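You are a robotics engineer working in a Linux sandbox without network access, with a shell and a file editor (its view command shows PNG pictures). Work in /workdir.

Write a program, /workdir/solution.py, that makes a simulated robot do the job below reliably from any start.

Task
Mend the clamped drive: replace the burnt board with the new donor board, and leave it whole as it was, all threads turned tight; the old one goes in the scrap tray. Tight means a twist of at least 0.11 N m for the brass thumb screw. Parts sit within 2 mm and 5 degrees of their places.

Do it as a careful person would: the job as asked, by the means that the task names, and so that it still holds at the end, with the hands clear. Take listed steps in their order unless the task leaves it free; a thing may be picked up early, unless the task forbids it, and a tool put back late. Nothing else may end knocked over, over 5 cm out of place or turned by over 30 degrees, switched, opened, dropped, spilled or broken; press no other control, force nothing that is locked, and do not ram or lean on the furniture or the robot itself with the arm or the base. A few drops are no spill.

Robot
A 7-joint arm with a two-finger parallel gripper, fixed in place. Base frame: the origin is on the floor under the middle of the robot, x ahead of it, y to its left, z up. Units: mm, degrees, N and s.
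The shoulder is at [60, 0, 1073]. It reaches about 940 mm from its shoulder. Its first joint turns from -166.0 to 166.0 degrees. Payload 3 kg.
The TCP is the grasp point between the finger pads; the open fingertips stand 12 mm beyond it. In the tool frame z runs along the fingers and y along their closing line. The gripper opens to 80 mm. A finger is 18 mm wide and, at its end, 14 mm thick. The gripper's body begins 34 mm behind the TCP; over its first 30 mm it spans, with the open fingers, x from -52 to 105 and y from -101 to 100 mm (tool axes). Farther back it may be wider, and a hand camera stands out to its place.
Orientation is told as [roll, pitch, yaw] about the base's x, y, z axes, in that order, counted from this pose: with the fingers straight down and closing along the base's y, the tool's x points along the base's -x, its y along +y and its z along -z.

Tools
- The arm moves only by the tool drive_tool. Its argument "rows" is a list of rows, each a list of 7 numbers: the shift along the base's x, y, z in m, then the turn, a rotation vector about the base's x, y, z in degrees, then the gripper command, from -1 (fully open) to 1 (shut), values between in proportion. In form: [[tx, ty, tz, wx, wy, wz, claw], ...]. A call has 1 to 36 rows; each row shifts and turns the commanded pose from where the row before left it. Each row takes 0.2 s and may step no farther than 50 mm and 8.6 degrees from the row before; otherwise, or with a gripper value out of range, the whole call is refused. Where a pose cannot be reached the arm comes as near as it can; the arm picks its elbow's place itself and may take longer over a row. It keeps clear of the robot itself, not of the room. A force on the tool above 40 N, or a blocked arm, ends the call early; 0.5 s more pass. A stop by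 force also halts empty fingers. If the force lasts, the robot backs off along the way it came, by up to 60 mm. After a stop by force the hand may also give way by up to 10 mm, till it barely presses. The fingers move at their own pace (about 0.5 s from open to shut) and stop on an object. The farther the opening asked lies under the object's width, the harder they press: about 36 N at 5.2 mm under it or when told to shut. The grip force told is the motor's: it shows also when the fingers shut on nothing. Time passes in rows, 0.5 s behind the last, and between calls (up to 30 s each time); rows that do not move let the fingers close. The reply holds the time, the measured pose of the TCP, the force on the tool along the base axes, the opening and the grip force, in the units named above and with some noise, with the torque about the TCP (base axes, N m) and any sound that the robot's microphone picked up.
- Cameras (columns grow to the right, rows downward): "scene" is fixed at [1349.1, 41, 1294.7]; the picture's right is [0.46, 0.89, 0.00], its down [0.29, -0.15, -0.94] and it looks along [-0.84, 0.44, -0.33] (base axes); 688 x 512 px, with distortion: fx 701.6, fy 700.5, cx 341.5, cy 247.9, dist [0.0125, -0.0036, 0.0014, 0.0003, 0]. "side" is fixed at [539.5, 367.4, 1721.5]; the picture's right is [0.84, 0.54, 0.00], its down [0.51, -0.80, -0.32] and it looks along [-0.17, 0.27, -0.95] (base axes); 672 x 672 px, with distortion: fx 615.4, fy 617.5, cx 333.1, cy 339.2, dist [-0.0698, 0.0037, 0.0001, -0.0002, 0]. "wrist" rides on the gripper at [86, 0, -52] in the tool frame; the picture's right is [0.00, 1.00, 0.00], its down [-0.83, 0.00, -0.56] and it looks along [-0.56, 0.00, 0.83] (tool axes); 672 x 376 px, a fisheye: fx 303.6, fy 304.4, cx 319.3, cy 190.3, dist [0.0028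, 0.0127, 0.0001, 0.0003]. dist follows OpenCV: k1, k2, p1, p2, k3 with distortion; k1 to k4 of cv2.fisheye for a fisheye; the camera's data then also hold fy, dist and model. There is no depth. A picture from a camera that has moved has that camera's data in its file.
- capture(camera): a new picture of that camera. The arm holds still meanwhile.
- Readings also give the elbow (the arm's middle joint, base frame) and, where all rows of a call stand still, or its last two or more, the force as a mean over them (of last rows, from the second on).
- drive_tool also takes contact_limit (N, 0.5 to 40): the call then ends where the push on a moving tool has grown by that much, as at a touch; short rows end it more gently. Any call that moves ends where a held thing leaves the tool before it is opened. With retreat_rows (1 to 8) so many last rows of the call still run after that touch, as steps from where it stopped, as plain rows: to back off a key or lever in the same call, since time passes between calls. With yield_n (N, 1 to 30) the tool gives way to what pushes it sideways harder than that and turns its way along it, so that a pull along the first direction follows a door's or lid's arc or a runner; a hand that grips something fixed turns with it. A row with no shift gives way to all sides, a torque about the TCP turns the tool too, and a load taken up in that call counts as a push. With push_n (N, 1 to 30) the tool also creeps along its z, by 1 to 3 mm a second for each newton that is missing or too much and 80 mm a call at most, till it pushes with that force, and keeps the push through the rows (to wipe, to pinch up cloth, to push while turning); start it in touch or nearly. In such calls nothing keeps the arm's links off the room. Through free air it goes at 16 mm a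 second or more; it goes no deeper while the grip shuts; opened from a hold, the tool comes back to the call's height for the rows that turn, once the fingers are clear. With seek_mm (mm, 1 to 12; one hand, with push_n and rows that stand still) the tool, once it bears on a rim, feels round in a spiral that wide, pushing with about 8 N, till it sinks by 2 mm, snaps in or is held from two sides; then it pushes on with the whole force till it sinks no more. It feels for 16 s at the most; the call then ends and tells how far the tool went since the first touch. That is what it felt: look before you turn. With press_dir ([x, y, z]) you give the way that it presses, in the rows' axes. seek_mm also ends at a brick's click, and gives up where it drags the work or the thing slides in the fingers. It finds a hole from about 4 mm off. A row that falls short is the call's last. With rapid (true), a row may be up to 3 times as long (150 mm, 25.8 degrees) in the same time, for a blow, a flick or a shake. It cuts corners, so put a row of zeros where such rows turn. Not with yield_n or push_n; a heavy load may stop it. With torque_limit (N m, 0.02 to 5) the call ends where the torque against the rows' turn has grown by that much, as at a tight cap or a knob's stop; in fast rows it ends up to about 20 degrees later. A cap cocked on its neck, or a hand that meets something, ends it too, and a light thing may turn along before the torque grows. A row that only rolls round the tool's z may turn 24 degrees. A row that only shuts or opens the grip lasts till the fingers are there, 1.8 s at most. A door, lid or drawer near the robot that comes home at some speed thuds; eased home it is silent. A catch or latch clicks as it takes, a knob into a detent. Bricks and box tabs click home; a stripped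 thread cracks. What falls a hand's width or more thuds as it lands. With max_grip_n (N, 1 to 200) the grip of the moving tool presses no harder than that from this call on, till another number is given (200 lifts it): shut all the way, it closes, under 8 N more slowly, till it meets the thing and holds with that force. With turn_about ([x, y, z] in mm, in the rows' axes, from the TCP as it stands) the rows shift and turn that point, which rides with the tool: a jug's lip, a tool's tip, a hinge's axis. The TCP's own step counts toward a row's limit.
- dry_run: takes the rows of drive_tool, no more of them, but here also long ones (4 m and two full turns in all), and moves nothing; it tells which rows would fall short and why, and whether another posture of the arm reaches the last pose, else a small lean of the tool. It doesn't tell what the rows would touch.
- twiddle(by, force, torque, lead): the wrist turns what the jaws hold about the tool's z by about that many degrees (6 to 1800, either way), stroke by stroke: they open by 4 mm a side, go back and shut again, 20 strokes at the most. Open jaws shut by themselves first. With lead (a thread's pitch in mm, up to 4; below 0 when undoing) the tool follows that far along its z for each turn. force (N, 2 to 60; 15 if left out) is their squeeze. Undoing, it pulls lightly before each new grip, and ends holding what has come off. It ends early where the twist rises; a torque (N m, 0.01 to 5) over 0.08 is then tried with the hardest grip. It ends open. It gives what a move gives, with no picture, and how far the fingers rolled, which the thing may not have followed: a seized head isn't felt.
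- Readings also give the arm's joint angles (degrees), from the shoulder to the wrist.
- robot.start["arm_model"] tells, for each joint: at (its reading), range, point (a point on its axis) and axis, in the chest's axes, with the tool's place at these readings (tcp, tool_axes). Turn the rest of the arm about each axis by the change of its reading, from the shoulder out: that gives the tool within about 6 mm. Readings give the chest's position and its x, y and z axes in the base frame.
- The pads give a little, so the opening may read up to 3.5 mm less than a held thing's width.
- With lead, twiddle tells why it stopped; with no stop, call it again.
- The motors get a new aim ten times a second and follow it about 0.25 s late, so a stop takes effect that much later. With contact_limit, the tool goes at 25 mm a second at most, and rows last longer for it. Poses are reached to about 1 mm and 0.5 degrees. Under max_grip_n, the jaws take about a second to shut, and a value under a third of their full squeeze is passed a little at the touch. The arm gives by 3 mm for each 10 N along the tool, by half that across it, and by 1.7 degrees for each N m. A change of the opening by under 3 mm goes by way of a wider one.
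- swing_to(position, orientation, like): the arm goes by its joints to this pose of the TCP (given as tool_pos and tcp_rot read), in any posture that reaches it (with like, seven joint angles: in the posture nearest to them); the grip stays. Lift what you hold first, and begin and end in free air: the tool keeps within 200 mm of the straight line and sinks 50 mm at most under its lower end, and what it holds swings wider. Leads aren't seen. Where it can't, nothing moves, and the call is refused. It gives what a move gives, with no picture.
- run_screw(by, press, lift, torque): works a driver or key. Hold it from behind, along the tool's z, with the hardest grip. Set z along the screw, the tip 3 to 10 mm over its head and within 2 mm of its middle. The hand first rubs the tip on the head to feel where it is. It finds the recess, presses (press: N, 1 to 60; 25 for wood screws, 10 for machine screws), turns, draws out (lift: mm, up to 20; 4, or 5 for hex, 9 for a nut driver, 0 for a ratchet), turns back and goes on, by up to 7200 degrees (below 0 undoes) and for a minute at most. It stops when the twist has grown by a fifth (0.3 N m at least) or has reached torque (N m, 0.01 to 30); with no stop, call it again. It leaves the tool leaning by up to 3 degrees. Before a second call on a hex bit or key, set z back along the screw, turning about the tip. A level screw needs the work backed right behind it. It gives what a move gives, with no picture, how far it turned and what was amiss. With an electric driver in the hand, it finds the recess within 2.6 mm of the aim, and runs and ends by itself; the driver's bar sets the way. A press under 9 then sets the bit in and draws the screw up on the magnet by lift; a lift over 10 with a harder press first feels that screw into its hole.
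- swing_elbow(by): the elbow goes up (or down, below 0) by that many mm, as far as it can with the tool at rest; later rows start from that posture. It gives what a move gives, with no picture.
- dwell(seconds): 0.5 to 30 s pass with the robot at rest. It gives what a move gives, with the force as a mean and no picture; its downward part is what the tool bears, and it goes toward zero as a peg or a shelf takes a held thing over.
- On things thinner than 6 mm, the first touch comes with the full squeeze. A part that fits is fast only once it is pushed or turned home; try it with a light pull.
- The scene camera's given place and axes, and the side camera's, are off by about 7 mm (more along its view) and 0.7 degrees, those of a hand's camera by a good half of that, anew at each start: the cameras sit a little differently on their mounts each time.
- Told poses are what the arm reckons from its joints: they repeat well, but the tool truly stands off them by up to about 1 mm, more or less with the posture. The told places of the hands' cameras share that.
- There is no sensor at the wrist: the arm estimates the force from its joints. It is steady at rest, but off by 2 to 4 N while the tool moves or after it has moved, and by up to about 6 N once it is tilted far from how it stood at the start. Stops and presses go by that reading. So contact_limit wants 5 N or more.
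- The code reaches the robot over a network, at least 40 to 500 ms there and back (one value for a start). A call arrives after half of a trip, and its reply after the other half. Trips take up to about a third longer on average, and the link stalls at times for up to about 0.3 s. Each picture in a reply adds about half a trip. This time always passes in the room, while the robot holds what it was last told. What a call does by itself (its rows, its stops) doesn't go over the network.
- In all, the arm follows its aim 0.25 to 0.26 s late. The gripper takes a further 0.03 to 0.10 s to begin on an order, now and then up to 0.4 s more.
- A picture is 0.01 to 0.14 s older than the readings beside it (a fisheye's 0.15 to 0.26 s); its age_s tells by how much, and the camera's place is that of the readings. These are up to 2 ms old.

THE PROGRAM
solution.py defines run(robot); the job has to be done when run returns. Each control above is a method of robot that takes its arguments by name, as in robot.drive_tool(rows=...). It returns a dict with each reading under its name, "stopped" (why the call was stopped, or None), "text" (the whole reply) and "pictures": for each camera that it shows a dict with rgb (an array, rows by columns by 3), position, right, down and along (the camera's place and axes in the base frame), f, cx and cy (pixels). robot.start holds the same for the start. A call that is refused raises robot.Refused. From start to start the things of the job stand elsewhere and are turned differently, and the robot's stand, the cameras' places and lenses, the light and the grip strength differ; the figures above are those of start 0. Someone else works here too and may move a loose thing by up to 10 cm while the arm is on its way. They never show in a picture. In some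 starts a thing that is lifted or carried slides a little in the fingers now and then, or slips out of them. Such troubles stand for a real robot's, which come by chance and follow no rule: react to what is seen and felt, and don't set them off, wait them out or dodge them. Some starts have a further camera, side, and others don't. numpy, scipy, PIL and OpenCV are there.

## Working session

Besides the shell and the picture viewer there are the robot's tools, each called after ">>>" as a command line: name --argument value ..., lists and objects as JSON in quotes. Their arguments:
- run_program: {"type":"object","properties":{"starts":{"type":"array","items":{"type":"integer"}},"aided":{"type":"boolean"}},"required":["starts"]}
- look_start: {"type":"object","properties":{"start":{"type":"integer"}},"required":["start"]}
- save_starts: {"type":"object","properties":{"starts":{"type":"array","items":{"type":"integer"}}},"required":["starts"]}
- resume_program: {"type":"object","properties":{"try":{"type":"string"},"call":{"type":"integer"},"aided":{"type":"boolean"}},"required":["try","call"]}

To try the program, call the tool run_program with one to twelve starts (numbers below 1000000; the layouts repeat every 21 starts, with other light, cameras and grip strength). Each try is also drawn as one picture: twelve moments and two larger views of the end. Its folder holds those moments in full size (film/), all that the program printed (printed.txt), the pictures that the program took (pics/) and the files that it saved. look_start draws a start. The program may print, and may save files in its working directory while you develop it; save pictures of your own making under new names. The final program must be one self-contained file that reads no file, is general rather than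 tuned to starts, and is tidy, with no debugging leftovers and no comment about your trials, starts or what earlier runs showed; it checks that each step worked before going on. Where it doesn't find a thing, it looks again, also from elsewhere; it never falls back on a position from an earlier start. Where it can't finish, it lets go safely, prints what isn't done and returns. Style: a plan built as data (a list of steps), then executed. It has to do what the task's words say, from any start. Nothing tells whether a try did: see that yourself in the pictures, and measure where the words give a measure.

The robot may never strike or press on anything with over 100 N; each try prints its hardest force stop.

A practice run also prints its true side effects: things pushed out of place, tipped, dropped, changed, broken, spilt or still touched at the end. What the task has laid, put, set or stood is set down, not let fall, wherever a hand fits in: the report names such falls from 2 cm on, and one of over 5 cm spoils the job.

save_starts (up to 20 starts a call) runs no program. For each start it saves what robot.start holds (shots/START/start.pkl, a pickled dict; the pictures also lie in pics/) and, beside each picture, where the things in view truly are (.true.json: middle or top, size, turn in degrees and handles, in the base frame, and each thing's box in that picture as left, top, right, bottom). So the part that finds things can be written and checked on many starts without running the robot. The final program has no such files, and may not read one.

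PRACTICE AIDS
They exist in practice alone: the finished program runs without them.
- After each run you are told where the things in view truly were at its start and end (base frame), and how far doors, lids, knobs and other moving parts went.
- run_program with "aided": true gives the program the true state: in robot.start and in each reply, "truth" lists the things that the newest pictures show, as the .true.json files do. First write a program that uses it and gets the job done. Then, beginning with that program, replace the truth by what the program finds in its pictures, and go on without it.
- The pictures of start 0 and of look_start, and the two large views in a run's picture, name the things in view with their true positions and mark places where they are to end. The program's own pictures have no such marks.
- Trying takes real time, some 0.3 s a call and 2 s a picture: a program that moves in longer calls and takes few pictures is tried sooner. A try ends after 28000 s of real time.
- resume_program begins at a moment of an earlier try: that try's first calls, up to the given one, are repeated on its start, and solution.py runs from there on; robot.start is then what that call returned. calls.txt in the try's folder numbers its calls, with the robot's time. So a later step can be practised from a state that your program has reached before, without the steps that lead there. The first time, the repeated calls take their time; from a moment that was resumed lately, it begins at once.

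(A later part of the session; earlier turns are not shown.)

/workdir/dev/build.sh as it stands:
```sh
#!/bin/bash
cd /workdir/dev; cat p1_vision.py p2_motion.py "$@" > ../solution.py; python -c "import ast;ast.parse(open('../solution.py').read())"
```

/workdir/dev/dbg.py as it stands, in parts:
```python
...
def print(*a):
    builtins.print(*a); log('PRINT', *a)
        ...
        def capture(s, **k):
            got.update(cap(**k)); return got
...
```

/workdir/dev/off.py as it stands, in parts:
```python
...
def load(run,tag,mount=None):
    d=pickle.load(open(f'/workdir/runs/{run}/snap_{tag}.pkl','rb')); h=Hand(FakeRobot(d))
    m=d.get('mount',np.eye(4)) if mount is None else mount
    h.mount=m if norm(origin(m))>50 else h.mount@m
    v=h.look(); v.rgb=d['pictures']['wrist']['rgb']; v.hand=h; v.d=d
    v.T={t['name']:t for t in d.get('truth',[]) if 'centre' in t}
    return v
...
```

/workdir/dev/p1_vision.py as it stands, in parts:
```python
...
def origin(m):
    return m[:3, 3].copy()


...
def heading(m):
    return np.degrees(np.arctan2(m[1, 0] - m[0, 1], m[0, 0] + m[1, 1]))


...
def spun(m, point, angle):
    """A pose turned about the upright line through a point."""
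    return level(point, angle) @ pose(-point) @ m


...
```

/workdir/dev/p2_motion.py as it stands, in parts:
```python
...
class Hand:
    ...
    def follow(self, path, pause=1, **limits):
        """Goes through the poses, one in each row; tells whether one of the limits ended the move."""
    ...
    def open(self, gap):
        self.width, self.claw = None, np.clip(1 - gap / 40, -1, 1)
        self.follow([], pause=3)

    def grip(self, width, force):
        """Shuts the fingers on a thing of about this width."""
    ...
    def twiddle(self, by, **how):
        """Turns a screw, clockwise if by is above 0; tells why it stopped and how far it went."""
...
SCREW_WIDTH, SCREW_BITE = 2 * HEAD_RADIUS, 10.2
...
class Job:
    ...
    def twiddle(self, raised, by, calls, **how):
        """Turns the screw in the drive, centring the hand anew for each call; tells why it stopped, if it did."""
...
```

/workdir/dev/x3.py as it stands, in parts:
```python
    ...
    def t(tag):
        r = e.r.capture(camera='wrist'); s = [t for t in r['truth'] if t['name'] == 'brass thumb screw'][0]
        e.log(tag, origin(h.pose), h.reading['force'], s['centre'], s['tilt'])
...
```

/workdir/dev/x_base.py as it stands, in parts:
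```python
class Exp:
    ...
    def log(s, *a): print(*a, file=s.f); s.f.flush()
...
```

```bash
cd /workdir/dev; cat dbg.py; echo ------; cat inject.py; echo ------; cat x_base.py; echo -----; cat x3.py; echo -----; cat brief.sh; cat off.py; cat mont.py; ls ../runs | tail -20
```

```text
# ================================================================ development logging
import builtins, pickle, time, traceback, sys
_f = open('log.txt', 'w')
def log(*a):
    builtins.print(*a, file=_f); _f.flush()
def print(*a):
    builtins.print(*a); log('PRINT', *a)
np.set_printoptions(precision=2, suppress=True, linewidth=200)
_T = {}; _n = [0, 0]
_N = {'thumb screw': 'brass thumb screw', 'drive': None}
_DZ = {'burnt board': -2.9, 'donor board': -2.9, 'thumb screw': 12, 'screw rest': -1, 'scrap tray': 10}
def _upd(l):
    for t in l.get('truth', []) or []:
        if 'centre' in t and t['name'] in ('burnt board', 'donor board', 'brass thumb screw', 'screw rest', 'scrap tray', 'board rest'):
            _T[t['name']] = t
def _tr(name):
    t = _T.get(_N.get(name, name))
    return '' if not t else 'true %s y%.0f t%.0f' % (t['centre'], t['yaw'], t['tilt'])
def _ps(name, m):
    return '%s y%.1f t%.1f' % (apply(m, (0, 0, -_DZ.get(name, 0))), heading(m), tilt(m))
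def _who():
    return '<'.join(f.name for f in traceback.extract_stack()[::-1] if not f.name.startswith(('_', '<')) and f.name not in ('follow', 'run', 'carry_out', 'call', 'move', 'travel') and 'solution' in f.filename)[:60]
_call = Hand.call
def _c(self, control, **args):
    _n[0] += 1
    try:
        return _call(self, control, **args)
    finally:
        l = self.reading; _upd(l)
        log('%3d' % _n[0], control[:5], _who(), 't%.0f' % l['clock'], l['tool_pos'], l['tcp_rot'], 'g', l['finger_gap'], 'F', l['force'], 'Mz', l['moment'][2], (l['stopped'] or '')[:70], l.get('fingers rolled', ''))
Hand.call = _c
_look = Hand.look
def _l(self):
    cap = self.robot.capture; got = {}
    class R:
        def capture(s, **k):
            got.update(cap(**k)); return got
    r = self.robot; self.robot = R()
    try: v = _look(self)
    finally: self.robot = r
    _n[0] += 1; _n[1] += 1; _upd(got)
    pickle.dump({**self.reading, **got, 'mount': self.mount}, open('snap_%03d.pkl' % _n[0], 'wb'))
    log('%3d' % _n[0], 'LOOK', _who())
    return v
Hand.look = _l
_jl = Job.look_from
def _j(self, spot):
    _jl(self, spot)
    if self.holding: log('      HOLD', self.held.name, self.hold_seen, 'q%.2f' % _q[0], origin(self.hold), Rotation.from_matrix(self.hold[:3, :3]).as_euler('ZYX', degrees=True), 'at', _ps(self.held.name, self.hand.pose @ self.hold), _tr(self.held.name))
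Job.look_from = _j
_bf = best_fit; _q = [0]
def best_fit(*a):
    r = _bf(*a); _q[0] = r.quality; return r
_sees = Job.sees
def _s(self, thing):
    t0 = time.process_time(); r = _sees(self, thing)
    log('      SEES', thing.name, r, 'q%.2f' % _q[0], _ps(thing.name, self.where[thing.name]) if r else '', _tr(thing.name), '%.1fs' % (time.process_time() - t0))
    return r
Job.sees = _s
def _wrap(name, show):
    f = getattr(Job, name)
    def _w(self, *a, **k):
        r = f(self, *a, **k); log('      ' + name.upper(), show(self, r)); return r
    setattr(Job, name, _w)
_wrap('mark_drive', lambda s, r: origin(r) - origin(s.seat))
_wrap('bring', lambda s, r: '%.2f %s' % (r, _tr(s.held.name)))
_wrap('screw_height', lambda s, r: '%s %s' % (r, _tr('thumb screw')))
_wrap('parked_screw', lambda s, r: '%s %s' % (r if r is None else _ps('thumb screw', r), _tr('thumb screw')))
_ff = fit_fallen_screw
def fit_fallen_screw(views, centre):
    r = _ff(views, centre); log('      FALLEN', len(views), centre, 'q%.2f' % r.quality, _ps('thumb screw', r.pose), 'axis %.0f' % bearing(r.pose[:3, 2]), _tr('thumb screw')); return r
_co = carry_out
def carry_out(job, step):
    log('=====', step.aim); r = _co(job, step)
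    if step.aim.startswith('measure'): log('      MOUNT', origin(job.hand.mount), Rotation.from_matrix(job.hand.mount[:3, :3]).as_euler('xyz', degrees=True), 'seat', _ps('', job.seat))
    return r
------


# practice only: lets go part of the way through a carry
import zlib
_mv = Hand.move; _done = {}; _rng = [None]; _job = [None]
DROPS = {'thumb screw': 2, 'burnt board': 1, 'donor board': 1}
_init = Job.__init__
def _i(self, robot):
    _init(self, robot); _job[0] = self
    _rng[0] = np.random.default_rng(zlib.crc32(robot.start['pictures']['wrist']['rgb'].tobytes()))
Job.__init__ = _i
def _m(self, goal, pace=35.0, **limits):
    job = _job[0]
    names = [f.name for f in traceback.extract_stack()]
    step = 'refit' if 'refit_screw' in names else 'other'
    if job.holding and 'bring' in names and apart(goal, self.aim) > 120 and job.held.name in DROPS and (job.held.name, step) not in _done:
        _done[job.held.name, step] = 1
        part = _rng[0].uniform(0.05, 0.95); n = int(apart(goal, self.aim) / 25) + 1
        a = self.aim; mid = between(a, goal, 1.0)
        mid[:3, :3] = a[:3, :3]
        k = max(1, int(round(part * n)))
        d = (origin(mid) - origin(a)) / n / 1000
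        wide = float(1 - (self.width + 12) / 40)
        rows = [[*map(float, d), 0.0, 0.0, 0.0, 1.0 if i < k - 1 else wide] for i in range(min(n, k + 1))] + [[0.0] * 6 + [wide]] * 2
        self.width = None; self.claw = wide
        log('      INJECT', job.held.name, '%.2f' % part)
        self.call('drive_tool', rows=rows)
        raise Trouble('injected slip')
    return _mv(self, goal, pace, **limits)
Hand.move = _m
------


class Exp:
    def __init__(s, robot, seat=None):
        s.r = robot; s.f = open('log.txt', 'w'); s.n = 0
        if 'wrist' not in robot.start.get('pictures', {}):
            robot.start['pictures'] = robot.capture(camera='wrist')['pictures']
        s.h = Hand(robot); s.h.claw = 1 - s.h.gap / 40
    def log(s, *a): print(*a, file=s.f); s.f.flush()
    def st(s, tag=''):
        l = s.h.reading; s.log(tag, l['tool_pos'], l['tcp_rot'], l['finger_gap'], l['force'], l['stopped'])
    def shot(s, cam='wrist'):
        import pickle
        r = s.r.capture(camera=cam); s.n += 1
        pickle.dump({**s.h.reading, **r}, open('snap_%03d.pkl' % s.n, 'wb'))
        t = [t for t in r.get('truth', []) if t['name'] == 'brass thumb screw' and 'centre' in t]
        s.log('shot', s.n, cam, t and {k: v for k, v in t[0].items() if k not in ('name', 'box')})
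        return t[0] if t else None
np.set_printoptions(precision=2, suppress=True, linewidth=200)
-----
def run(robot):
    e = Exp(robot); h = e.h; h.claw = 1.0
    def t(tag):
        r = e.r.capture(camera='wrist'); s = [t for t in r['truth'] if t['name'] == 'brass thumb screw'][0]
        e.log(tag, origin(h.pose), h.reading['force'], s['centre'], s['tilt'])
    top = level((447 - 48, 685, 782), 90); pivot = np.array([0, 0, -7.0]); arm = 19.05
    def hand_at(a, clear=0):
        out = 50.8 + clear + 1.8 * np.cos(a) + arm * np.sin(a)
        return top @ pose(np.array([-out, 0, arm * np.cos(a) - 3 - 9 * a]) - pivot)
    lean = np.radians(63)
    h.move(hand_at(lean, 5), pace=3); t('start')
    for c in (2, 0):
        h.move(hand_at(lean, c), pace=1); t('c%d' % c)
    for a in np.radians([55, 47, 39, 31, 23, 15, 7, 0, -7]):
        h.move(hand_at(a), pace=1); t('a%.0f' % np.degrees(a))
-----
#!/bin/bash
grep -E "$2" /workdir/runs/$1/log.txt | grep -v "^ *[0-9]* \(drive\|LOOK\)" | sed 's/^ *//; s/thumb screw/S/; s/burnt board/B/; s/donor board/D/; s/Trying to [^:]*://; s/  */ /g' | cut -c1-${3:-150}
import pickle,glob,os,sys,time
exec(open('/workdir/dev/p1_vision.py').read()); exec(open('/workdir/dev/p2_motion.py').read())
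from mont import mont
np.set_printoptions(precision=2,suppress=True,linewidth=160)
class FakeRobot:
    def __init__(s,d): s.start=d
    def capture(s,camera): return s.start
def load(run,tag,mount=None):
    d=pickle.load(open(f'/workdir/runs/{run}/snap_{tag}.pkl','rb')); h=Hand(FakeRobot(d))
    m=d.get('mount',np.eye(4)) if mount is None else mount
    h.mount=m if norm(origin(m))>50 else h.mount@m
    v=h.look(); v.rgb=d['pictures']['wrist']['rgb']; v.hand=h; v.d=d
    v.T={t['name']:t for t in d.get('truth',[]) if 'centre' in t}
    return v
def draw(v,items,scale=2,crop=None,gain=1.0):
    im=cv2.resize(np.clip(v.layers['rgb'][:,:,::-1]*gain,0,255).astype(np.uint8),None,fx=scale,fy=scale,interpolation=cv2.INTER_CUBIC); allp=[]
    for model,at in items:
        for m in gather(v,model,at,3):
            if not len(m.points): continue
            px=v.project(apply(at,m.points)); e=misses(v,m,at); allp.append(px)
            for p,ee,w in zip(px,e,m.weights):
                cv2.circle(im,tuple(np.round((p+0.5)*scale-0.5).astype(int)),1,(255,255,255) if abs(ee)<1.3 and w>0.15 else (255,0,255),-1)
    if crop is not None:
        c=((np.concatenate(allp).min(0)+np.concatenate(allp).max(0))/2*scale).astype(int); h=np.array(crop)*scale//2
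        im=cv2.copyMakeBorder(im,h[1],h[1],h[0],h[0],0)[c[1]:c[1]+2*h[1],c[0]:c[0]+2*h[0]]
    return im
RUNS=sorted(os.path.basename(r) for r in glob.glob('/workdir/runs/01[01]_*'))
import sys,pickle,cv2,numpy as np
def load(f):
    if f.endswith('.pkl'):
        d=pickle.load(open(f,'rb')); return list(d['pictures'].values())[0]['rgb'][:,:,::-1].copy()
    return cv2.imread(f)
def mont(files,out,cols=2,scale=1.4,crop=None):
    ims=[]
    for f in files:
        im=load(f) if isinstance(f,str) else f
        if crop: im=im[crop[1]:crop[3],crop[0]:crop[2]]
        im=cv2.resize(im,None,fx=scale,fy=scale,interpolation=cv2.INTER_CUBIC)
        if isinstance(f,str): cv2.putText(im,f.split('/')[-1],(5,16),0,0.5,(0,255,255),1)
        ims.append(im)
    h=max(i.shape[0] for i in ims);w=max(i.shape[1] for i in ims)
    rows=(len(ims)+cols-1)//cols
    W=np.zeros((rows*h,cols*w,3),np.uint8)
    for k,i in enumerate(ims): W[k//cols*h:k//cols*h+i.shape[0],k%cols*w:k%cols*w+i.shape[1]]=i
    cv2.imwrite(out,W)
if __name__=='__main__':
    mont(sys.argv[4:],sys.argv[1],int(sys.argv[2]),float(sys.argv[3]))
015_start7
015_start8
016_start17
017_start0
018_start12
018_start3
019_start12
020_start14
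021_start10
021_start14
021_start15
021_start3
022_start15
023_start21
023_start22
023_start23
023_start24
023_start25
023_start26
024_start24
```

```bash
cd /workdir/dev; for s in 21 22 24 25; do echo "#### $s"; ./brief.sh 023_start$s 'INJECT|FALLEN|PRINT|=====' 170 | head -40; done
```

```text
#### 21
===== find the drive
===== measure the drive's place
===== undo the S and stand it in its rest
INJECT S 0.68
PRINT injected slip.
FALLEN 3 [335.49 521.1 758.44] q0.86 [335.31 522.32 750.35] y-78.0 t10.6 axis -78 true [336.0, 522.0, 764.0] y99 t180
PRINT the fingers can't get down at the thumb screw.
FALLEN 3 [335.86 520.85 759.85] q0.86 [335.48 522.68 749.91] y-90.1 t11.6 axis -90 true [336.0, 522.0, 764.0] y99 t180
PRINT the check fails.
FALLEN 3 [328.5 486.7 771.26] q0.87 [329.06 486.57 777.95] y-0.0 t178.0 axis 180 true [330.0, 487.0, 778.0] y99 t180
FALLEN 3 [390.09 503.03 763.58] q0.90 [392.33 499.83 760.03] y118.1 t83.5 axis 118 true [393.0, 499.0, 761.0] y-153 t90
PRINT the check fails.
FALLEN 3 [328.58 491.1 775.57] q0.87 [328.7 486.61 773.05] y89.9 t65.6 axis 90 true [330.0, 486.0, 775.0] y-173 t88
PRINT the check fails.
FALLEN 3 [329.62 490.23 776.13] q0.90 [329.35 486.48 772.69] y89.4 t64.1 axis 89 true [330.0, 487.0, 773.0] y-126 t64
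===== lay the B in the scrap tray
INJECT B 0.33
PRINT injected slip.
PRINT the fingers can't get down at the burnt board.
PRINT the fingers can't get down at the burnt board.
PRINT the fingers can't get down at the burnt board.
PRINT the fingers can't get down at the burnt board.
PRINT the fingers can't get down at the burnt board.
PRINT Not done: lay the B in the scrap tray; seat the D on the drive; turn the S in; tighten the thumb screw.
#### 22
===== find the drive
===== measure the drive's place
===== undo the S and stand it in its rest
INJECT S 0.77
PRINT injected slip.
FALLEN 3 [398.83 519.82 763.01] q0.90 [399.34 521.11 767.76] y67.9 t167.7 axis -112 true [399.0, 522.0, 766.0] y149 t155
FALLEN 3 [399.45 519.54 762.39] q0.90 [400.09 521.27 767.48] y66.8 t167.5 axis -113 true [400.0, 522.0, 766.0] y151 t155
PRINT the arm stopped in row 3: the force on the tool passed its limit at 54 N (the readings are from after the stop); the commanded pose is now the measured one.
PRINT it slipped out of the fingers.
FALLEN 3 [380.16 549.36 761.4 ] q0.90 [380.88 552.72 761.33] y-100.6 t93.8 axis -101 true [380.0, 552.0, 761.0] y170 t90
PRINT it slipped out of the fingers.
FALLEN 3 [355.22 547.21 762.7 ] q0.92 [358.45 550.63 758.89] y-132.3 t64.7 axis -132 true [358.0, 550.0, 759.0] y-26 t64
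PRINT the fingers can't get down at the thumb screw.
FALLEN 3 [355.14 547.53 761.92] q0.93 [358.47 550.63 759.07] y-132.8 t64.2 axis -133 true [358.0, 550.0, 759.0] y-26 t64
===== lay the B in the scrap tray
INJECT B 0.69
PRINT injected slip.
===== seat the D on the drive
INJECT D 0.22
PRINT injected slip.
PRINT the fingers can't get down at the donor board.
PRINT the fingers can't get down at the donor board.
PRINT the fingers can't get down at the donor board.
PRINT the fingers can't get down at the donor board.
PRINT the fingers can't get down at the donor board.
PRINT the fingers can't get down at the donor board.
PRINT Not done: seat the D on the drive; turn the S in; tighten the thumb screw.
#### 24
===== find the drive
===== measure the drive's place
===== undo the S and stand it in its rest
INJECT S 0.80
PRINT injected slip.
FALLEN 3 [393.57 560.78 768.95] q0.94 [394.71 565.19 761.46] y-102.9 t35.1 axis -103 true [395.0, 565.0, 762.0] y168 t39
PRINT it slipped out of the fingers.
FALLEN 3 [386.77 587.4 763.4 ] q0.94 [387.01 593.11 758.03] y-91.7 t62.2 axis -92 true [387.0, 593.0, 759.0] y-176 t64
PRINT the thumb screw can't be lined up with the screw rest.
PRINT the screw's tip misses the hole of its rest.
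===== lay the B in the scrap tray
INJECT B 0.30
PRINT injected slip.
PRINT the fingers shut to 0 mm on a thing of 8 mm.
PRINT the fingers shut to 0 mm on a thing of 8 mm.
PRINT the fingers shut to 0 mm on a thing of 8 mm.
PRINT the fingers shut to 0 mm on a thing of 8 mm.
PRINT the fingers shut to 0 mm on a thing of 8 mm.
PRINT Not done: lay the B in the scrap tray; seat the D on the drive; turn the S in; tighten the thumb screw.
#### 25
===== find the drive
===== measure the drive's place
===== undo the S and stand it in its rest
INJECT S 0.05
PRINT injected slip.
PRINT the screw doesn't come off.
PRINT the screw doesn't come off.
===== lay the B in the scrap tray
INJECT B 0.72
PRINT injected slip.
PRINT the arm stopped in row 6: the force on the tool passed its limit at 40 N (the readings are from after the stop); the commanded pose is now the measured one.
PRINT the fingers can't get down at the burnt board.
PRINT the arm stopped in row 6: the force on the tool passed its limit at 40 N (the readings are from after the stop); the commanded pose is now the measured one.
PRINT the arm stopped in row 6: the force on the tool passed its limit at 40 N (the readings are from after the stop); the commanded pose is now the measured one.
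PRINT the arm stopped in row 6: the force on the tool passed its limit at 40 N (the readings are from after the stop); the commanded pose is now the measured one.
PRINT Not done: lay the B in the scrap tray; seat the D on the drive; turn the S in; tighten the thumb screw.
```

View /workdir/start0/pics/000_side.png

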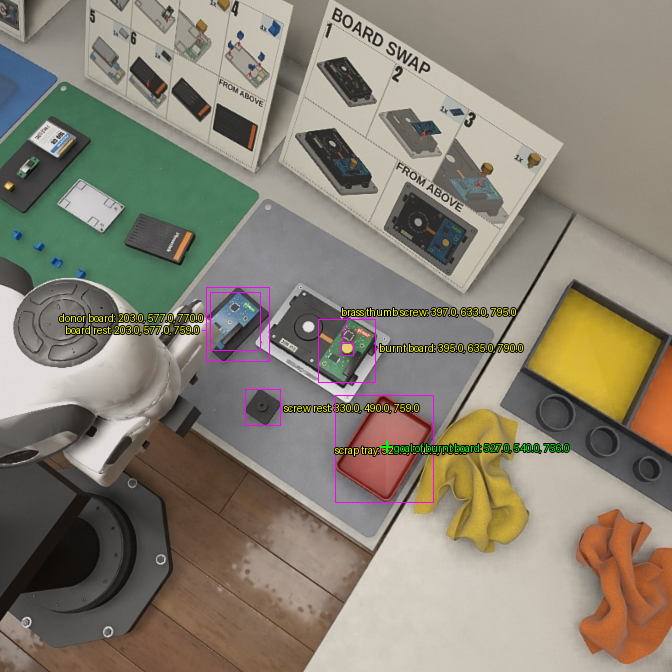

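```bash
cd /workdir/dev; grep -E "twidd|SCREW_H|=====|PRINT" ../runs/021_start10/log.txt | cut -c1-230; echo; grep -E "twidd|SCREW_H|=====|PRINT" ../runs/023_start25/log.txt | cut -c1-230 | head -32; grep -E "twidd|SCREW_H|=====|PRINT" ../runs/023_start26/log.txt | cut -c1-230 | tail -16
```

```text
===== find the drive
===== measure the drive's place
===== undo the thumb screw and stand it in its rest
      SCREW_HEIGHT -0.5309109038020097 true [447.0, 633.0, 795.0] y0 t0
 21 drive twiddle<undo_screw<park_screw t37 [445.7, 633.2, 807.1] [-0.2, 0.1, 89.7] g 34.0 F [2.3, -1.5, 0.3] Mz -0.1  
 22 twidd twiddle<twiddle<undo_screw<park_screw t87 [445.5, 634.1, 809.6] [-0.3, 0.3, -90.7] g 27.5 F [1.0, 0.2, 1.4] Mz -0.11  -720.0
 23 drive twiddle<undo_screw<park_screw t88 [446.2, 633.0, 808.6] [-0.3, 0.4, -90.7] g 27.5 F [0.4, 0.5, 1.0] Mz -0.1  
 24 twidd twiddle<twiddle<undo_screw<park_screw t146 [445.5, 633.7, 810.4] [0.0, 0.1, -90.3] g 27.8 F [2.2, -0.3, 2.7] Mz -0.01  -720.0
 25 drive twiddle<undo_screw<park_screw t147 [445.5, 633.7, 810.4] [0.0, 0.1, -90.3] g 27.8 F [1.7, -1.0, 2.5] Mz 0.0  
 26 twidd twiddle<twiddle<undo_screw<park_screw t164 [445.4, 633.2, 815.2] [-0.1, 0.2, -90.2] g 16.8 F [2.2, -1.0, 1.0] Mz 0.01 it has come off its thread and is still held -180.0
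===== lay the burnt board in the scrap tray
===== seat the donor board on the drive
===== turn the thumb screw in
      SCREW_HEIGHT None true [380.0, 491.0, 773.0] y-3 t0
107 drive twiddle<refit_screw t295 [445.9, 633.2, 810.9] [-0.2, 0.1, -30.2] g 29.8 F [3.0, 0.1, 0.6] Mz 0.07  
108 twidd twiddle<twiddle<refit_screw t343 [445.8, 633.3, 810.0] [0.1, 0.9, -30.1] g 28.0 F [2.4, 1.0, 1.2] Mz -0.1  720.0
109 drive twiddle<refit_screw t345 [445.7, 633.4, 809.9] [-0.1, -0.2, -30.1] g 28.0 F [2.8, 0.9, 0.0] Mz -0.07  
110 twidd twiddle<twiddle<refit_screw t407 [445.9, 633.3, 807.8] [0.1, 0.1, 121.3] g 27.8 F [1.6, -0.4, 1.2] Mz 0.11 the twist at the wrist rose to the torque asked for 610.0
      SCREW_HEIGHT -0.5695675715361403 true [447.0, 633.0, 795.0] y-26 t0
===== tighten the thumb screw
116 drive twiddle<tighten_screw t416 [445.2, 633.3, 807.8] [-0.1, 0.1, 89.6] g 33.8 F [0.9, 0.4, -1.2] Mz -0.11  
117 twidd twiddle<twiddle<tighten_screw t428 [445.8, 633.4, 807.6] [0.0, 0.1, 80.8] g 27.8 F [2.0, 0.2, 1.3] Mz 0.02 the twist at the wrist rose to the torque asked for 1.0
      SCREW_HEIGHT -0.6075596479826118 true [447.0, 633.0, 795.0] y-36 t0
PRINT The drive is mended.

===== find the drive
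===== measure the drive's place
===== undo the thumb screw and stand it in its rest
      SCREW_HEIGHT -0.3038622412611858 true [397.0, 583.0, 795.0] y0 t0
 21 drive twiddle<undo_screw<park_screw t30 [397.5, 582.6, 808.4] [-0.1, 0.1, 89.8] g 34.0 F [1.0, -2.8, -1.5] Mz 0.05  
 22 twidd twiddle<twiddle<undo_screw<park_screw t80 [397.5, 582.2, 810.9] [0.0, 0.4, -90.2] g 27.8 F [1.6, -1.2, -0.9] Mz -0.01  -720.0
 23 drive twiddle<undo_screw<park_screw t81 [397.5, 582.1, 810.1] [-0.1, -0.1, -90.2] g 27.8 F [0.5, -0.7, -0.4] Mz 0.09  
 24 twidd twiddle<twiddle<undo_screw<park_screw t139 [397.4, 582.4, 811.5] [0.1, 0.2, -90.1] g 27.8 F [1.7, 0.3, 0.9] Mz -0.1  -720.0
 25 drive twiddle<undo_screw<park_screw t140 [397.4, 582.4, 811.5] [0.1, 0.2, -90.1] g 27.8 F [1.8, 0.3, 1.0] Mz -0.1  
 26 twidd twiddle<twiddle<undo_screw<park_screw t158 [397.6, 582.4, 816.0] [0.2, 0.2, -80.0] g 16.8 F [0.3, -0.2, -0.1] Mz 0.16 it has come off its thread and is still held -190.0
PRINT Trying to undo the thumb screw and stand it in its rest: injected slip.
      SCREW_HEIGHT 2.565045379568801 true [397.0, 583.0, 797.0] y-169 t0
 35 drive twiddle<undo_screw<park_screw t172 [398.2, 582.4, 812.2] [-0.1, -0.3, 89.6] g 33.8 F [0.5, -0.8, 0.0] Mz 0.18  
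 36 twidd twiddle<twiddle<undo_screw<park_screw t231 [397.6, 582.3, 816.1] [0.0, 0.3, -91.1] g 27.5 F [-0.3, 0.1, -0.4] Mz 0.2  -720.0
 37 drive twiddle<undo_screw<park_screw t232 [397.7, 582.3, 811.6] [0.0, 0.3, -91.1] g 27.5 F [1.6, -0.6, 0.1] Mz 0.19  
 38 twidd twiddle<twiddle<undo_screw<park_screw t298 [397.6, 582.0, 816.3] [0.0, 0.0, -91.8] g 27.5 F [0.4, -1.6, 0.9] Mz -0.03  -720.0
 39 drive twiddle<undo_screw<park_screw t299 [397.9, 582.5, 811.9] [0.0, 0.0, -91.9] g 27.5 F [0.1, 0.7, -0.2] Mz 0.12  
 40 twidd twiddle<twiddle<undo_screw<park_screw t365 [397.7, 582.8, 816.1] [0.0, 0.0, -93.0] g 27.5 F [2.6, -1.7, -0.8] Mz 0.02  -720.0
 41 drive twiddle<undo_screw<park_screw t366 [397.6, 582.8, 812.0] [0.0, 0.0, -93.0] g 27.5 F [2.4, -0.7, 0.3] Mz -0.01  
 42 twidd twiddle<twiddle<undo_screw<park_screw t432 [397.4, 581.4, 816.0] [0.0, 0.3, -94.1] g 27.5 F [3.3, 1.3, 0.5] Mz 0.03  -720.0
 43 drive twiddle<undo_screw<park_screw t433 [397.9, 582.3, 811.5] [0.0, 0.3, -94.1] g 27.5 F [1.3, -1.2, -0.6] Mz -0.01  
 44 twidd twiddle<twiddle<undo_screw<park_screw t500 [397.5, 582.1, 814.4] [0.0, 0.4, -95.2] g 27.6 F [0.6, -0.7, 0.6] Mz 0.09  -720.0
PRINT Trying to undo the thumb screw and stand it in its rest: the screw doesn't come off.
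      SCREW_HEIGHT 2.634298399908971 true [397.0, 583.0, 797.0] y-167 t0
 50 drive twiddle<undo_screw<park_screw t510 [397.7, 582.1, 811.0] [-0.3, 0.0, 89.8] g 33.6 F [-0.2, -0.6, 0.3] Mz 0.16  
 51 twidd twiddle<twiddle<undo_screw<park_screw t569 [397.7, 582.2, 814.4] [0.3, 0.2, -91.7] g 27.6 F [1.4, 0.0, -0.2] Mz -0.06  -720.0
 52 drive twiddle<undo_screw<park_screw t570 [397.7, 582.2, 811.8] [0.3, 0.2, -91.7] g 27.6 F [0.8, -0.7, -0.7] Mz 0.03  
 53 twidd twiddle<twiddle<undo_screw<park_screw t636 [397.6, 582.3, 816.3] [0.0, -0.2, -93.5] g 27.5 F [1.3, -0.4, 0.1] Mz 0.01  -720.0
 54 drive twiddle<undo_screw<park_screw t638 [398.1, 583.6, 811.9] [0.0, -0.2, -93.5] g 27.5 F [1.8, -0.4, -0.4] Mz 0.16  
 55 twidd twiddle<twiddle<undo_screw<park_screw t704 [397.5, 582.2, 815.7] [-0.1, 0.0, -94.9] g 27.5 F [2.2, -1.0, -0.5] Mz 0.07  -720.0
 56 drive twiddle<undo_screw<park_screw t705 [397.9, 582.8, 811.6] [-0.1, 0.0, -94.9] g 27.5 F [1.2, -1.1, 1.1] Mz 0.04  
 57 twidd twiddle<twiddle<undo_screw<park_screw t771 [397.5, 582.0, 815.8] [0.0, 0.2, -96.2] g 27.5 F [-0.1, -0.5, 0.9] Mz 0.08  -720.0
165 drive twiddle<refit_screw t495 [446.9, 682.3, 808.1] [-0.1, -0.2, 29.6] g 28.3 F [0.2, 0.9, 0.2] Mz -0.06  
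166 twidd twiddle<twiddle<refit_screw t568 [446.6, 682.7, 809.3] [0.0, 0.2, -169.6] g 28.1 F [1.2, 0.7, -1.0] Mz -0.12  440.0
167 drive twiddle<refit_screw t569 [446.7, 682.5, 808.2] [0.0, 0.2, -169.6] g 28.1 F [1.3, 1.1, -0.5] Mz -0.1  
168 twidd twiddle<twiddle<refit_screw t630 [446.5, 683.4, 808.8] [0.5, -0.6, -49.6] g 28.1 F [0.5, 0.3, -1.0] Mz -0.14  661.0
PRINT Trying to turn the thumb screw in: the screw doesn't come up tight.
      SCREW_HEIGHT -0.1747636655794622 true [447.0, 683.0, 795.0] y85 t0
174 drive twiddle<refit_screw t640 [446.9, 682.9, 808.4] [-0.1, -0.1, 89.8] g 34.0 F [1.1, -0.1, 1.1] Mz 0.0  
175 twidd twiddle<twiddle<refit_screw t707 [447.2, 683.5, 809.3] [0.1, -0.3, -158.5] g 28.1 F [0.7, -0.7, -0.8] Mz -0.07  430.0
176 drive twiddle<refit_screw t708 [447.2, 682.5, 808.4] [0.1, -0.2, -158.5] g 28.1 F [0.3, -0.7, -0.2] Mz -0.03  
177 twidd twiddle<twiddle<refit_screw t781 [447.9, 682.8, 808.8] [0.0, 0.3, 125.9] g 27.6 F [0.4, 0.6, -0.8] Mz -0.11 the twist at the wrist rose to the torque asked for 615.0
      SCREW_HEIGHT -0.10100776073966244 true [447.0, 683.0, 795.0] y71 t0
===== tighten the thumb screw
183 drive twiddle<tighten_screw t788 [447.3, 682.2, 809.1] [0.0, -0.3, 89.8] g 33.6 F [0.8, 0.0, 0.6] Mz -0.08  
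184 twidd twiddle<twiddle<tighten_screw t800 [446.9, 682.6, 809.1] [0.0, -0.5, 81.8] g 26.7 F [0.6, 0.0, -0.9] Mz -0.17 the twist at the wrist rose to the torque asked for 2.0
      SCREW_HEIGHT -0.01865784220592559 true [447.0, 683.0, 795.0] y78 t0
PRINT The drive is mended.
```

```bash
cd /workdir/dev; sed -n '/===== turn the thumb/,$p' ../runs/023_start26/log.txt | grep -E "twidd|SCREW_H|BRING|PRINT|start_screw" | cut -c1-220 | tail -32; grep -h "twidd twiddle<twiddle<refit" ../runs/0{15,16,17,18,19,20,21,22,23}_*/log.txt | awk '{print $NF}' | tr '\n' ' '
```

```text
      SCREW_HEIGHT None true [380.0, 541.0, 773.0] y110 t0
150 drive rise<look_from<bring<start_screw<refit_screw t368 [380.2, 540.7, 821.9] [0.2, -0.1, 89.6] g 16.6 F [0.0, 1.5, 0.1] Mz -0.15  
151 drive look_from<bring<start_screw<refit_screw t370 [447.2, 683.3, 823.0] [0.2, -0.1, 89.7] g 16.6 F [-0.6, 0.8, 0.9] Mz 0.01  
152 LOOK look_from<bring<start_screw<refit_screw
153 drive look_from<bring<start_screw<refit_screw t372 [447.3, 682.0, 818.8] [-0.3, 0.4, 89.6] g 16.6 F [0.1, 2.2, 0.3] Mz -0.05  
154 LOOK look_from<bring<start_screw<refit_screw
155 drive bring<start_screw<refit_screw t373 [447.0, 683.2, 817.4] [-0.3, 0.4, 89.6] g 16.6 F [0.4, 2.2, 0.2] Mz -0.03  
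156 drive feel<bring<start_screw<refit_screw t375 [447.1, 683.2, 812.0] [-0.2, 0.4, 89.6] g 16.6 F [0.4, 2.0, 0.8] Mz -0.08 stopped in row 6: the force on the tool changed by as much as was aske 
157 drive feel<bring<start_screw<refit_screw t376 [447.1, 683.2, 812.0] [-0.2, 0.4, 89.7] g 16.6 F [0.6, 2.0, 0.5] Mz -0.15 stopped in row 3: the force on the tool changed by as much as was aske 
      BRING -0.34 true [447.0, 683.0, 797.0] y110 t0
158 drive start_screw<refit_screw t381 [447.3, 682.7, 811.8] [-0.2, 0.3, -30.5] g 16.6 F [0.9, -2.2, 4.0] Mz -0.08  
159 drive rise<start_screw<refit_screw t383 [447.3, 682.7, 811.8] [-0.2, 0.3, -30.4] g 16.6 F [1.2, 0.3, -0.1] Mz -0.07 stopped in row 7: the force on the tool changed by as much as was aske 
160 drive open<start_screw<refit_screw t385 [447.3, 682.7, 811.8] [-0.2, 0.3, -30.4] g 29.7 F [1.1, 1.2, 0.6] Mz -0.09  
161 drive twiddle<refit_screw t386 [446.4, 682.5, 811.6] [0.0, -0.1, -30.4] g 29.7 F [0.2, 1.0, 0.4] Mz -0.2  
162 twidd twiddle<twiddle<refit_screw t434 [445.9, 683.5, 811.1] [0.5, -0.5, -30.7] g 28.3 F [-0.3, 1.7, -0.2] Mz -0.29  720.0
163 drive twiddle<refit_screw t435 [446.8, 682.9, 809.6] [-0.3, 0.0, -30.7] g 28.3 F [0.6, -0.1, 0.8] Mz -0.08  
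164 twidd twiddle<twiddle<refit_screw t494 [447.2, 683.1, 809.6] [0.2, 0.2, 29.6] g 28.3 F [0.1, 0.6, 0.5] Mz -0.03  720.0
165 drive twiddle<refit_screw t495 [446.9, 682.3, 808.1] [-0.1, -0.2, 29.6] g 28.3 F [0.2, 0.9, 0.2] Mz -0.06  
166 twidd twiddle<twiddle<refit_screw t568 [446.6, 682.7, 809.3] [0.0, 0.2, -169.6] g 28.1 F [1.2, 0.7, -1.0] Mz -0.12  440.0
167 drive twiddle<refit_screw t569 [446.7, 682.5, 808.2] [0.0, 0.2, -169.6] g 28.1 F [1.3, 1.1, -0.5] Mz -0.1  
168 twidd twiddle<twiddle<refit_screw t630 [446.5, 683.4, 808.8] [0.5, -0.6, -49.6] g 28.1 F [0.5, 0.3, -1.0] Mz -0.14  661.0
PRINT Trying to turn the thumb screw in: the screw doesn't come up tight.
      SCREW_HEIGHT -0.1747636655794622 true [447.0, 683.0, 795.0] y85 t0
174 drive twiddle<refit_screw t640 [446.9, 682.9, 808.4] [-0.1, -0.1, 89.8] g 34.0 F [1.1, -0.1, 1.1] Mz 0.0  
175 twidd twiddle<twiddle<refit_screw t707 [447.2, 683.5, 809.3] [0.1, -0.3, -158.5] g 28.1 F [0.7, -0.7, -0.8] Mz -0.07  430.0
176 drive twiddle<refit_screw t708 [447.2, 682.5, 808.4] [0.1, -0.2, -158.5] g 28.1 F [0.3, -0.7, -0.2] Mz -0.03  
177 twidd twiddle<twiddle<refit_screw t781 [447.9, 682.8, 808.8] [0.0, 0.3, 125.9] g 27.6 F [0.4, 0.6, -0.8] Mz -0.11 the twist at the wrist rose to the torque asked for 615.0
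      SCREW_HEIGHT -0.10100776073966244 true [447.0, 683.0, 795.0] y71 t0
183 drive twiddle<tighten_screw t788 [447.3, 682.2, 809.1] [0.0, -0.3, 89.8] g 33.6 F [0.8, 0.0, 0.6] Mz -0.08  
184 twidd twiddle<twiddle<tighten_screw t800 [446.9, 682.6, 809.1] [0.0, -0.5, 81.8] g 26.7 F [0.6, 0.0, -0.9] Mz -0.17 the twist at the wrist rose to the torque asked for 2.0
      SCREW_HEIGHT -0.01865784220592559 true [447.0, 683.0, 795.0] y78 t0
PRINT The drive is mended.
720.0 645.0 720.0 720.0 566.0 720.0 623.0 720.0 605.0 720.0 628.0 720.0 605.0 720.0 683.0 720.0 675.0 720.0 605.0 720.0 605.0 720.0 610.0 720.0 626.0 720.0 624.0 720.0 720.0 79.0 720.0 623.0 720.0 720.0 440.0 661.0 430.0 615.0 grep: ../runs/016_*/log.txt: No such file or directory
grep: ../runs/017_*/log.txt: No such file or directory
```

```bash
cd /workdir/runs/023_start26; ls | grep -v snap_; cat printed.txt; tail -30 calls.txt | cut -c1-260; python - <<'E'
import pickle
d=pickle.load(open('snap_186.pkl','rb')) if __import__('os').path.exists('snap_186.pkl') else None
import glob
f=sorted(glob.glob('snap_*.pkl'))[-1]; d=pickle.load(open(f,'rb')); print(f); print(d['text']); print([t for t in d['truth'] if 'screw' in t['name']])
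E
```

```text
calls.txt
film
film.png
log.txt
pics
printed.txt
solution.py
Trying to undo the thumb screw and stand it in its rest: injected slip.
Trying to lay the burnt board in the scrap tray: injected slip.
Trying to seat the donor board on the drive: injected slip.
Trying to turn the thumb screw in: injected slip.
Trying to turn the thumb screw in: the screw doesn't come up tight.
The drive is mended.
161 385.7 s drive_tool
162 433.6 s twiddle
163 434.6 s drive_tool
164 494.1 s twiddle
165 495.2 s drive_tool
166 567.8 s twiddle
167 568.8 s drive_tool
168 629.6 s twiddle
169 630.6 s drive_tool
170 632.0 s drive_tool
171 636.5 s drive_tool
172 637.5 s drive_tool
173 637.6 s capture
174 639.5 s drive_tool
175 706.6 s twiddle
176 707.7 s drive_tool
177 781.1 s twiddle
178 782.1 s drive_tool
179 783.3 s drive_tool
180 785.1 s drive_tool
181 786.2 s drive_tool
182 786.3 s capture
183 788.2 s drive_tool
184 800.2 s twiddle
185 801.3 s drive_tool
186 802.7 s drive_tool
187 803.9 s drive_tool
188 804.0 s capture
189 805.2 s drive_tool
190 807.4 s drive_tool
snap_188.pkl
taken
[{'name': 'brass thumb screw', 'centre': [447.0, 683.0, 795.0], 'size': [18.0, 18.0, 24.0], 'yaw': 78.0, 'tilt': 0, 'foot_top_z': [783.0, 807.0]}, {'name': 'screw rest', 'centre': [380.0, 540.0, 759.0], 'size': [44.0, 44.0, 14.0], 'yaw': 0.0, 'tilt': 0, 'foot_top_z': [752.0, 766.0]}]
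```

```bash
cd /workdir/dev; cat > x4.py <<'E'
def run(robot):
    e = Exp(robot); h = e.h
    def t(tag):
        r = e.r.capture(camera='wrist'); s = [t for t in r['truth'] if t['name'] == 'brass thumb screw']
        e.log(tag, origin(h.pose), '%.1f' % heading(h.pose), h.gap, h.reading['grasp_force'], h.reading['force'], h.reading['moment'], s and (s[0]['centre'], s[0]['yaw'], s[0]['tilt']), h.reading['stopped'])
    t('start')
    for k in range(6):
        h.twiddle(120, force=20, torque=0.132); e.log(h.reading['text']); t('tw%d' % k)
E
./build.sh x_base.py x4.py
```

```text
(no output)
```

>>> resume_program --try "023_start26" --call 165 --aided true

```text
start 26: the program ran to its end; ended at 655 s after 14 calls; force stops 0; side effects: none; picture: runs/025_start26/film.png
truly, at the start (base frame, mm): donor board middle [248.0, 642.0, 770.0], turned 14.0 degrees; brass thumb screw middle [447.0, 683.0, 795.0], turned 0.0 degrees; burnt board middle [445.0, 685.0, 790.0], turned 0.0 degrees; scrap tray top [577.0, 590.0, 756.0], turned 0.0 degrees; screw rest middle [380.0, 540.0, 759.0], turned 0.0 degrees; scrap tray middle [577.0, 590.0, 763.0], turned 0.0 degrees
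truly, at the end (base frame, mm): donor board middle [445.0, 685.0, 790.0], turned 0.0 degrees; brass thumb screw middle [447.0, 683.0, 795.0], turned 72.0 degrees; burnt board middle [570.0, 590.0, 760.0], turned 0.0 degrees; scrap tray top [577.0, 590.0, 756.0], turned 0.0 degrees; screw rest middle [380.0, 540.0, 759.0], turned 0.0 degrees; scrap tray middle [577.0, 590.0, 763.0], turned 0.0 degrees; board rest middle [248.0, 642.0, 759.0], turned 14.0 degrees; yellow cloth middle [733.0, 615.0, 768.0], its own corners [[814.0, 595.0, 757.0], [755.0, 560.0, 751.0], [668.0, 531.0, 757.0], [737.0, 745.0, 751.0]], 35% lying open; leaflet middle [360.0, 1001.0, 883.0], turned 4.0 degrees; ribbed case lid middle [55.0, 685.0, 758.0], turned 12.0 degrees
```

```bash
cd /workdir/runs/025_start26; cut -c1-420 log.txt
```

```text
start [446.7 682.6 808. ] 29.6 28.3 0.2 [0.2, 0.9, 0.2] [-0.14, 0.13, -0.06] ([447.0, 683.0, 795.0], 89.0, 0) None
clock: 511.8
tool_pos: [447.9, 684.0, 808.6]
tcp_rot: [-0.2, 0.0, -29.9]
force: [0.3, 0.6, 0.4]
mean force: [-0.54, -0.19, 0.24]
moment: [-0.16, 0.12, -0.24]
finger_gap: 28.3
grasp_force: 0.1
joint angles: [62.0, 66.0, -3.0, 52.5, 3.1, 61.8, 89.3]
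elbow: [215.0, 282.9, 1126.1]
chest position: [0.2, -0.1, 1072.9]
chest axes: [[1.0, 0.0, 0.0], [0.0, 1.0, 0.0], [0.0, 0.0, 1.0]]
fingers rolled: 120.0
strokes: 2
tw0 [447.9 684.  808.6] -29.9 28.3 0.1 [0.3, 0.6, 0.4] [-0.16, 0.12, -0.24] ([447.0, 683.0, 795.0], 86.0, 0) None
clock: 538.1
tool_pos: [446.9, 682.9, 808.6]
tcp_rot: [-0.1, 0.0, -29.7]
force: [1.5, 0.4, 0.8]
mean force: [1.18, 0.13, 0.75]
moment: [-0.1, 0.28, -0.03]
finger_gap: 28.1
grasp_force: 0.0
joint angles: [62.0, 65.3, -2.8, 53.8, 2.9, 61.0, 89.1]
elbow: [214.9, 282.0, 1130.2]
chest position: [0.2, -0.1, 1072.9]
chest axes: [[1.0, 0.0, 0.0], [0.0, 1.0, 0.0], [0.0, 0.0, 1.0]]
fingers rolled: 120.0
strokes: 3
tw1 [446.9 682.9 808.6] -29.7 28.1 0.0 [1.5, 0.4, 0.8] [-0.1, 0.28, -0.03] ([447.0, 683.0, 795.0], 82.0, 0) None
clock: 563.5
tool_pos: [447.1, 682.7, 809.0]
tcp_rot: [0.0, -0.1, -30.1]
force: [0.4, 0.9, -0.9]
mean force: [0.06, 0.73, -1.01]
moment: [-0.1, 0.04, -0.15]
finger_gap: 28.1
grasp_force: 0.0
joint angles: [62.0, 65.2, -2.7, 54.0, 2.7, 60.9, 89.6]
elbow: [215.2, 282.0, 1131.1]
chest position: [0.2, -0.1, 1072.9]
chest axes: [[1.0, 0.0, 0.0], [0.0, 1.0, 0.0], [0.0, 0.0, 1.0]]
fingers rolled: 120.0
strokes: 3
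tw2 [447.1 682.7 809. ] -30.1 28.1 0.0 [0.4, 0.9, -0.9] [-0.1, 0.04, -0.15] ([447.0, 683.0, 795.0], 79.0, 0) None
clock: 596.9
tool_pos: [447.9, 682.7, 808.9]
tcp_rot: [-0.2, 0.1, -29.2]
force: [0.4, 1.1, -0.5]
mean force: [-0.13, 0.74, -0.44]
moment: [-0.18, 0.18, -0.09]
finger_gap: 27.8
grasp_force: 0.1
joint angles: [61.6, 65.5, -2.3, 53.3, 2.4, 61.4, 88.7]
elbow: [216.0, 281.0, 1128.9]
chest position: [0.2, -0.1, 1072.9]
chest axes: [[1.0, 0.0, 0.0], [0.0, 1.0, 0.0], [0.0, 0.0, 1.0]]
fingers rolled: 120.0
strokes: 4
tw3 [447.9 682.7 808.9] -29.2 27.8 0.1 [0.4, 1.1, -0.5] [-0.18, 0.18, -0.09] ([447.0, 683.0, 795.0], 76.0, 0) None
clock: 623.2
tool_pos: [447.7, 682.4, 809.4]
tcp_rot: [0.0, 0.3, -29.3]
force: [1.2, -0.1, -0.9]
mean force: [1.16, -0.08, -0.79]
moment: [-0.16, 0.16, -0.2]
finger_gap: 27.1
grasp_force: 0.0
joint angles: [61.4, 65.1, -2.0, 54.1, 2.4, 60.9, 88.7]
elbow: [215.9, 281.0, 1131.0]
chest position: [0.2, -0.1, 1072.9]
chest axes: [[1.0, 0.0, 0.0], [0.0, 1.0, 0.0], [0.0, 0.0, 1.0]]
fingers rolled: 120.0
strokes: 3
tw4 [447.7 682.4 809.4] -29.3 27.1 0.0 [1.2, -0.1, -0.9] [-0.16, 0.16, -0.2] ([447.0, 683.0, 795.0], 73.0, 0) None
clock: 654.3
tool_pos: [446.8, 682.9, 810.1]
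tcp_rot: [-0.1, 0.3, 7.6]
force: [0.2, -0.2, -0.2]
mean force: [0.16, -0.17, -0.33]
moment: [-0.01, 0.07, -0.06]
finger_gap: 28.1
grasp_force: 0.1
joint angles: [58.4, 65.3, 3.7, 53.6, -3.6, 61.4, 54.1]
elbow: [224.0, 277.0, 1129.9]
chest position: [0.2, -0.1, 1072.9]
chest axes: [[1.0, 0.0, 0.0], [0.0, 1.0, 0.0], [0.0, 0.0, 1.0]]
fingers rolled: 84.0
strokes: 3
stopped: the twist at the wrist rose to the torque asked for
tw5 [446.8 682.9 810.1] 7.6 28.1 0.1 [0.2, -0.2, -0.2] [-0.01, 0.07, -0.06] ([447.0, 683.0, 795.0], 72.0, 0) the twist at the wrist rose to the torque asked for
```

```bash
cd /workdir/dev; cat > x4.py <<'E'
def run(robot):
    e = Exp(robot); h = e.h
    def t(tag):
        m = h.reading['moment']; gf = h.reading['grasp_force']
        r = e.r.capture(camera='wrist'); s = [t for t in r['truth'] if t['name'] == 'brass thumb screw']
        e.log(tag, origin(h.pose), '%.1f' % heading(h.pose), h.gap, gf, h.reading['force'], m, s and (s[0]['yaw']), h.reading['stopped'], h.reading.get('sound', ''))
    def turn(by, n=None):
        a = h.aim; n = n or int(abs(by) / 3)
        h.follow([spun(a, origin(a), by * k / n) for k in range(1, n + 1)], pause=3)
    t('start')
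    h.grip(SCREW_WIDTH, 200); t('grip'); turn(60); t('undo'); h.open(28); t('open')
    for f in (4, 8, 12, 16, 20, 26, 200, 200):
        h.grip(SCREW_WIDTH, f); t('grip%d' % f)
        turn(-30); t('  turn30'); turn(-30); t('  turn60')
        h.open(28); t('  open'); turn(60, 8)
E
./build.sh x_base.py x4.py
```

```text
(no output)
```

>>> resume_program --try "023_start26" --call 165 --aided true

```text
start 26: the program ran to its end; ended at 618 s after 80 calls; force stops 0; side effects: none; picture: runs/026_start26/film.png
truly, at the start (base frame, mm): donor board middle [248.0, 642.0, 770.0], turned 14.0 degrees; brass thumb screw middle [447.0, 683.0, 795.0], turned 0.0 degrees; burnt board middle [445.0, 685.0, 790.0], turned 0.0 degrees; scrap tray top [577.0, 590.0, 756.0], turned 0.0 degrees; screw rest middle [380.0, 540.0, 759.0], turned 0.0 degrees; scrap tray middle [577.0, 590.0, 763.0], turned 0.0 degrees
truly, at the end (base frame, mm): donor board middle [445.0, 685.0, 790.0], turned 0.0 degrees; brass thumb screw middle [447.0, 683.0, 795.0], turned 69.0 degrees; burnt board middle [570.0, 590.0, 760.0], turned 0.0 degrees; scrap tray top [577.0, 590.0, 756.0], turned 0.0 degrees; screw rest middle [380.0, 540.0, 759.0], turned 0.0 degrees; scrap tray middle [577.0, 590.0, 763.0], turned 0.0 degrees; board rest middle [248.0, 642.0, 759.0], turned 14.0 degrees; yellow cloth middle [733.0, 615.0, 768.0], its own corners [[814.0, 595.0, 757.0], [755.0, 560.0, 751.0], [668.0, 531.0, 757.0], [737.0, 745.0, 751.0]], 35% lying open; leaflet middle [360.0, 1001.0, 883.0], turned 4.0 degrees; ribbed case lid middle [55.0, 685.0, 758.0], turned 12.0 degrees
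```

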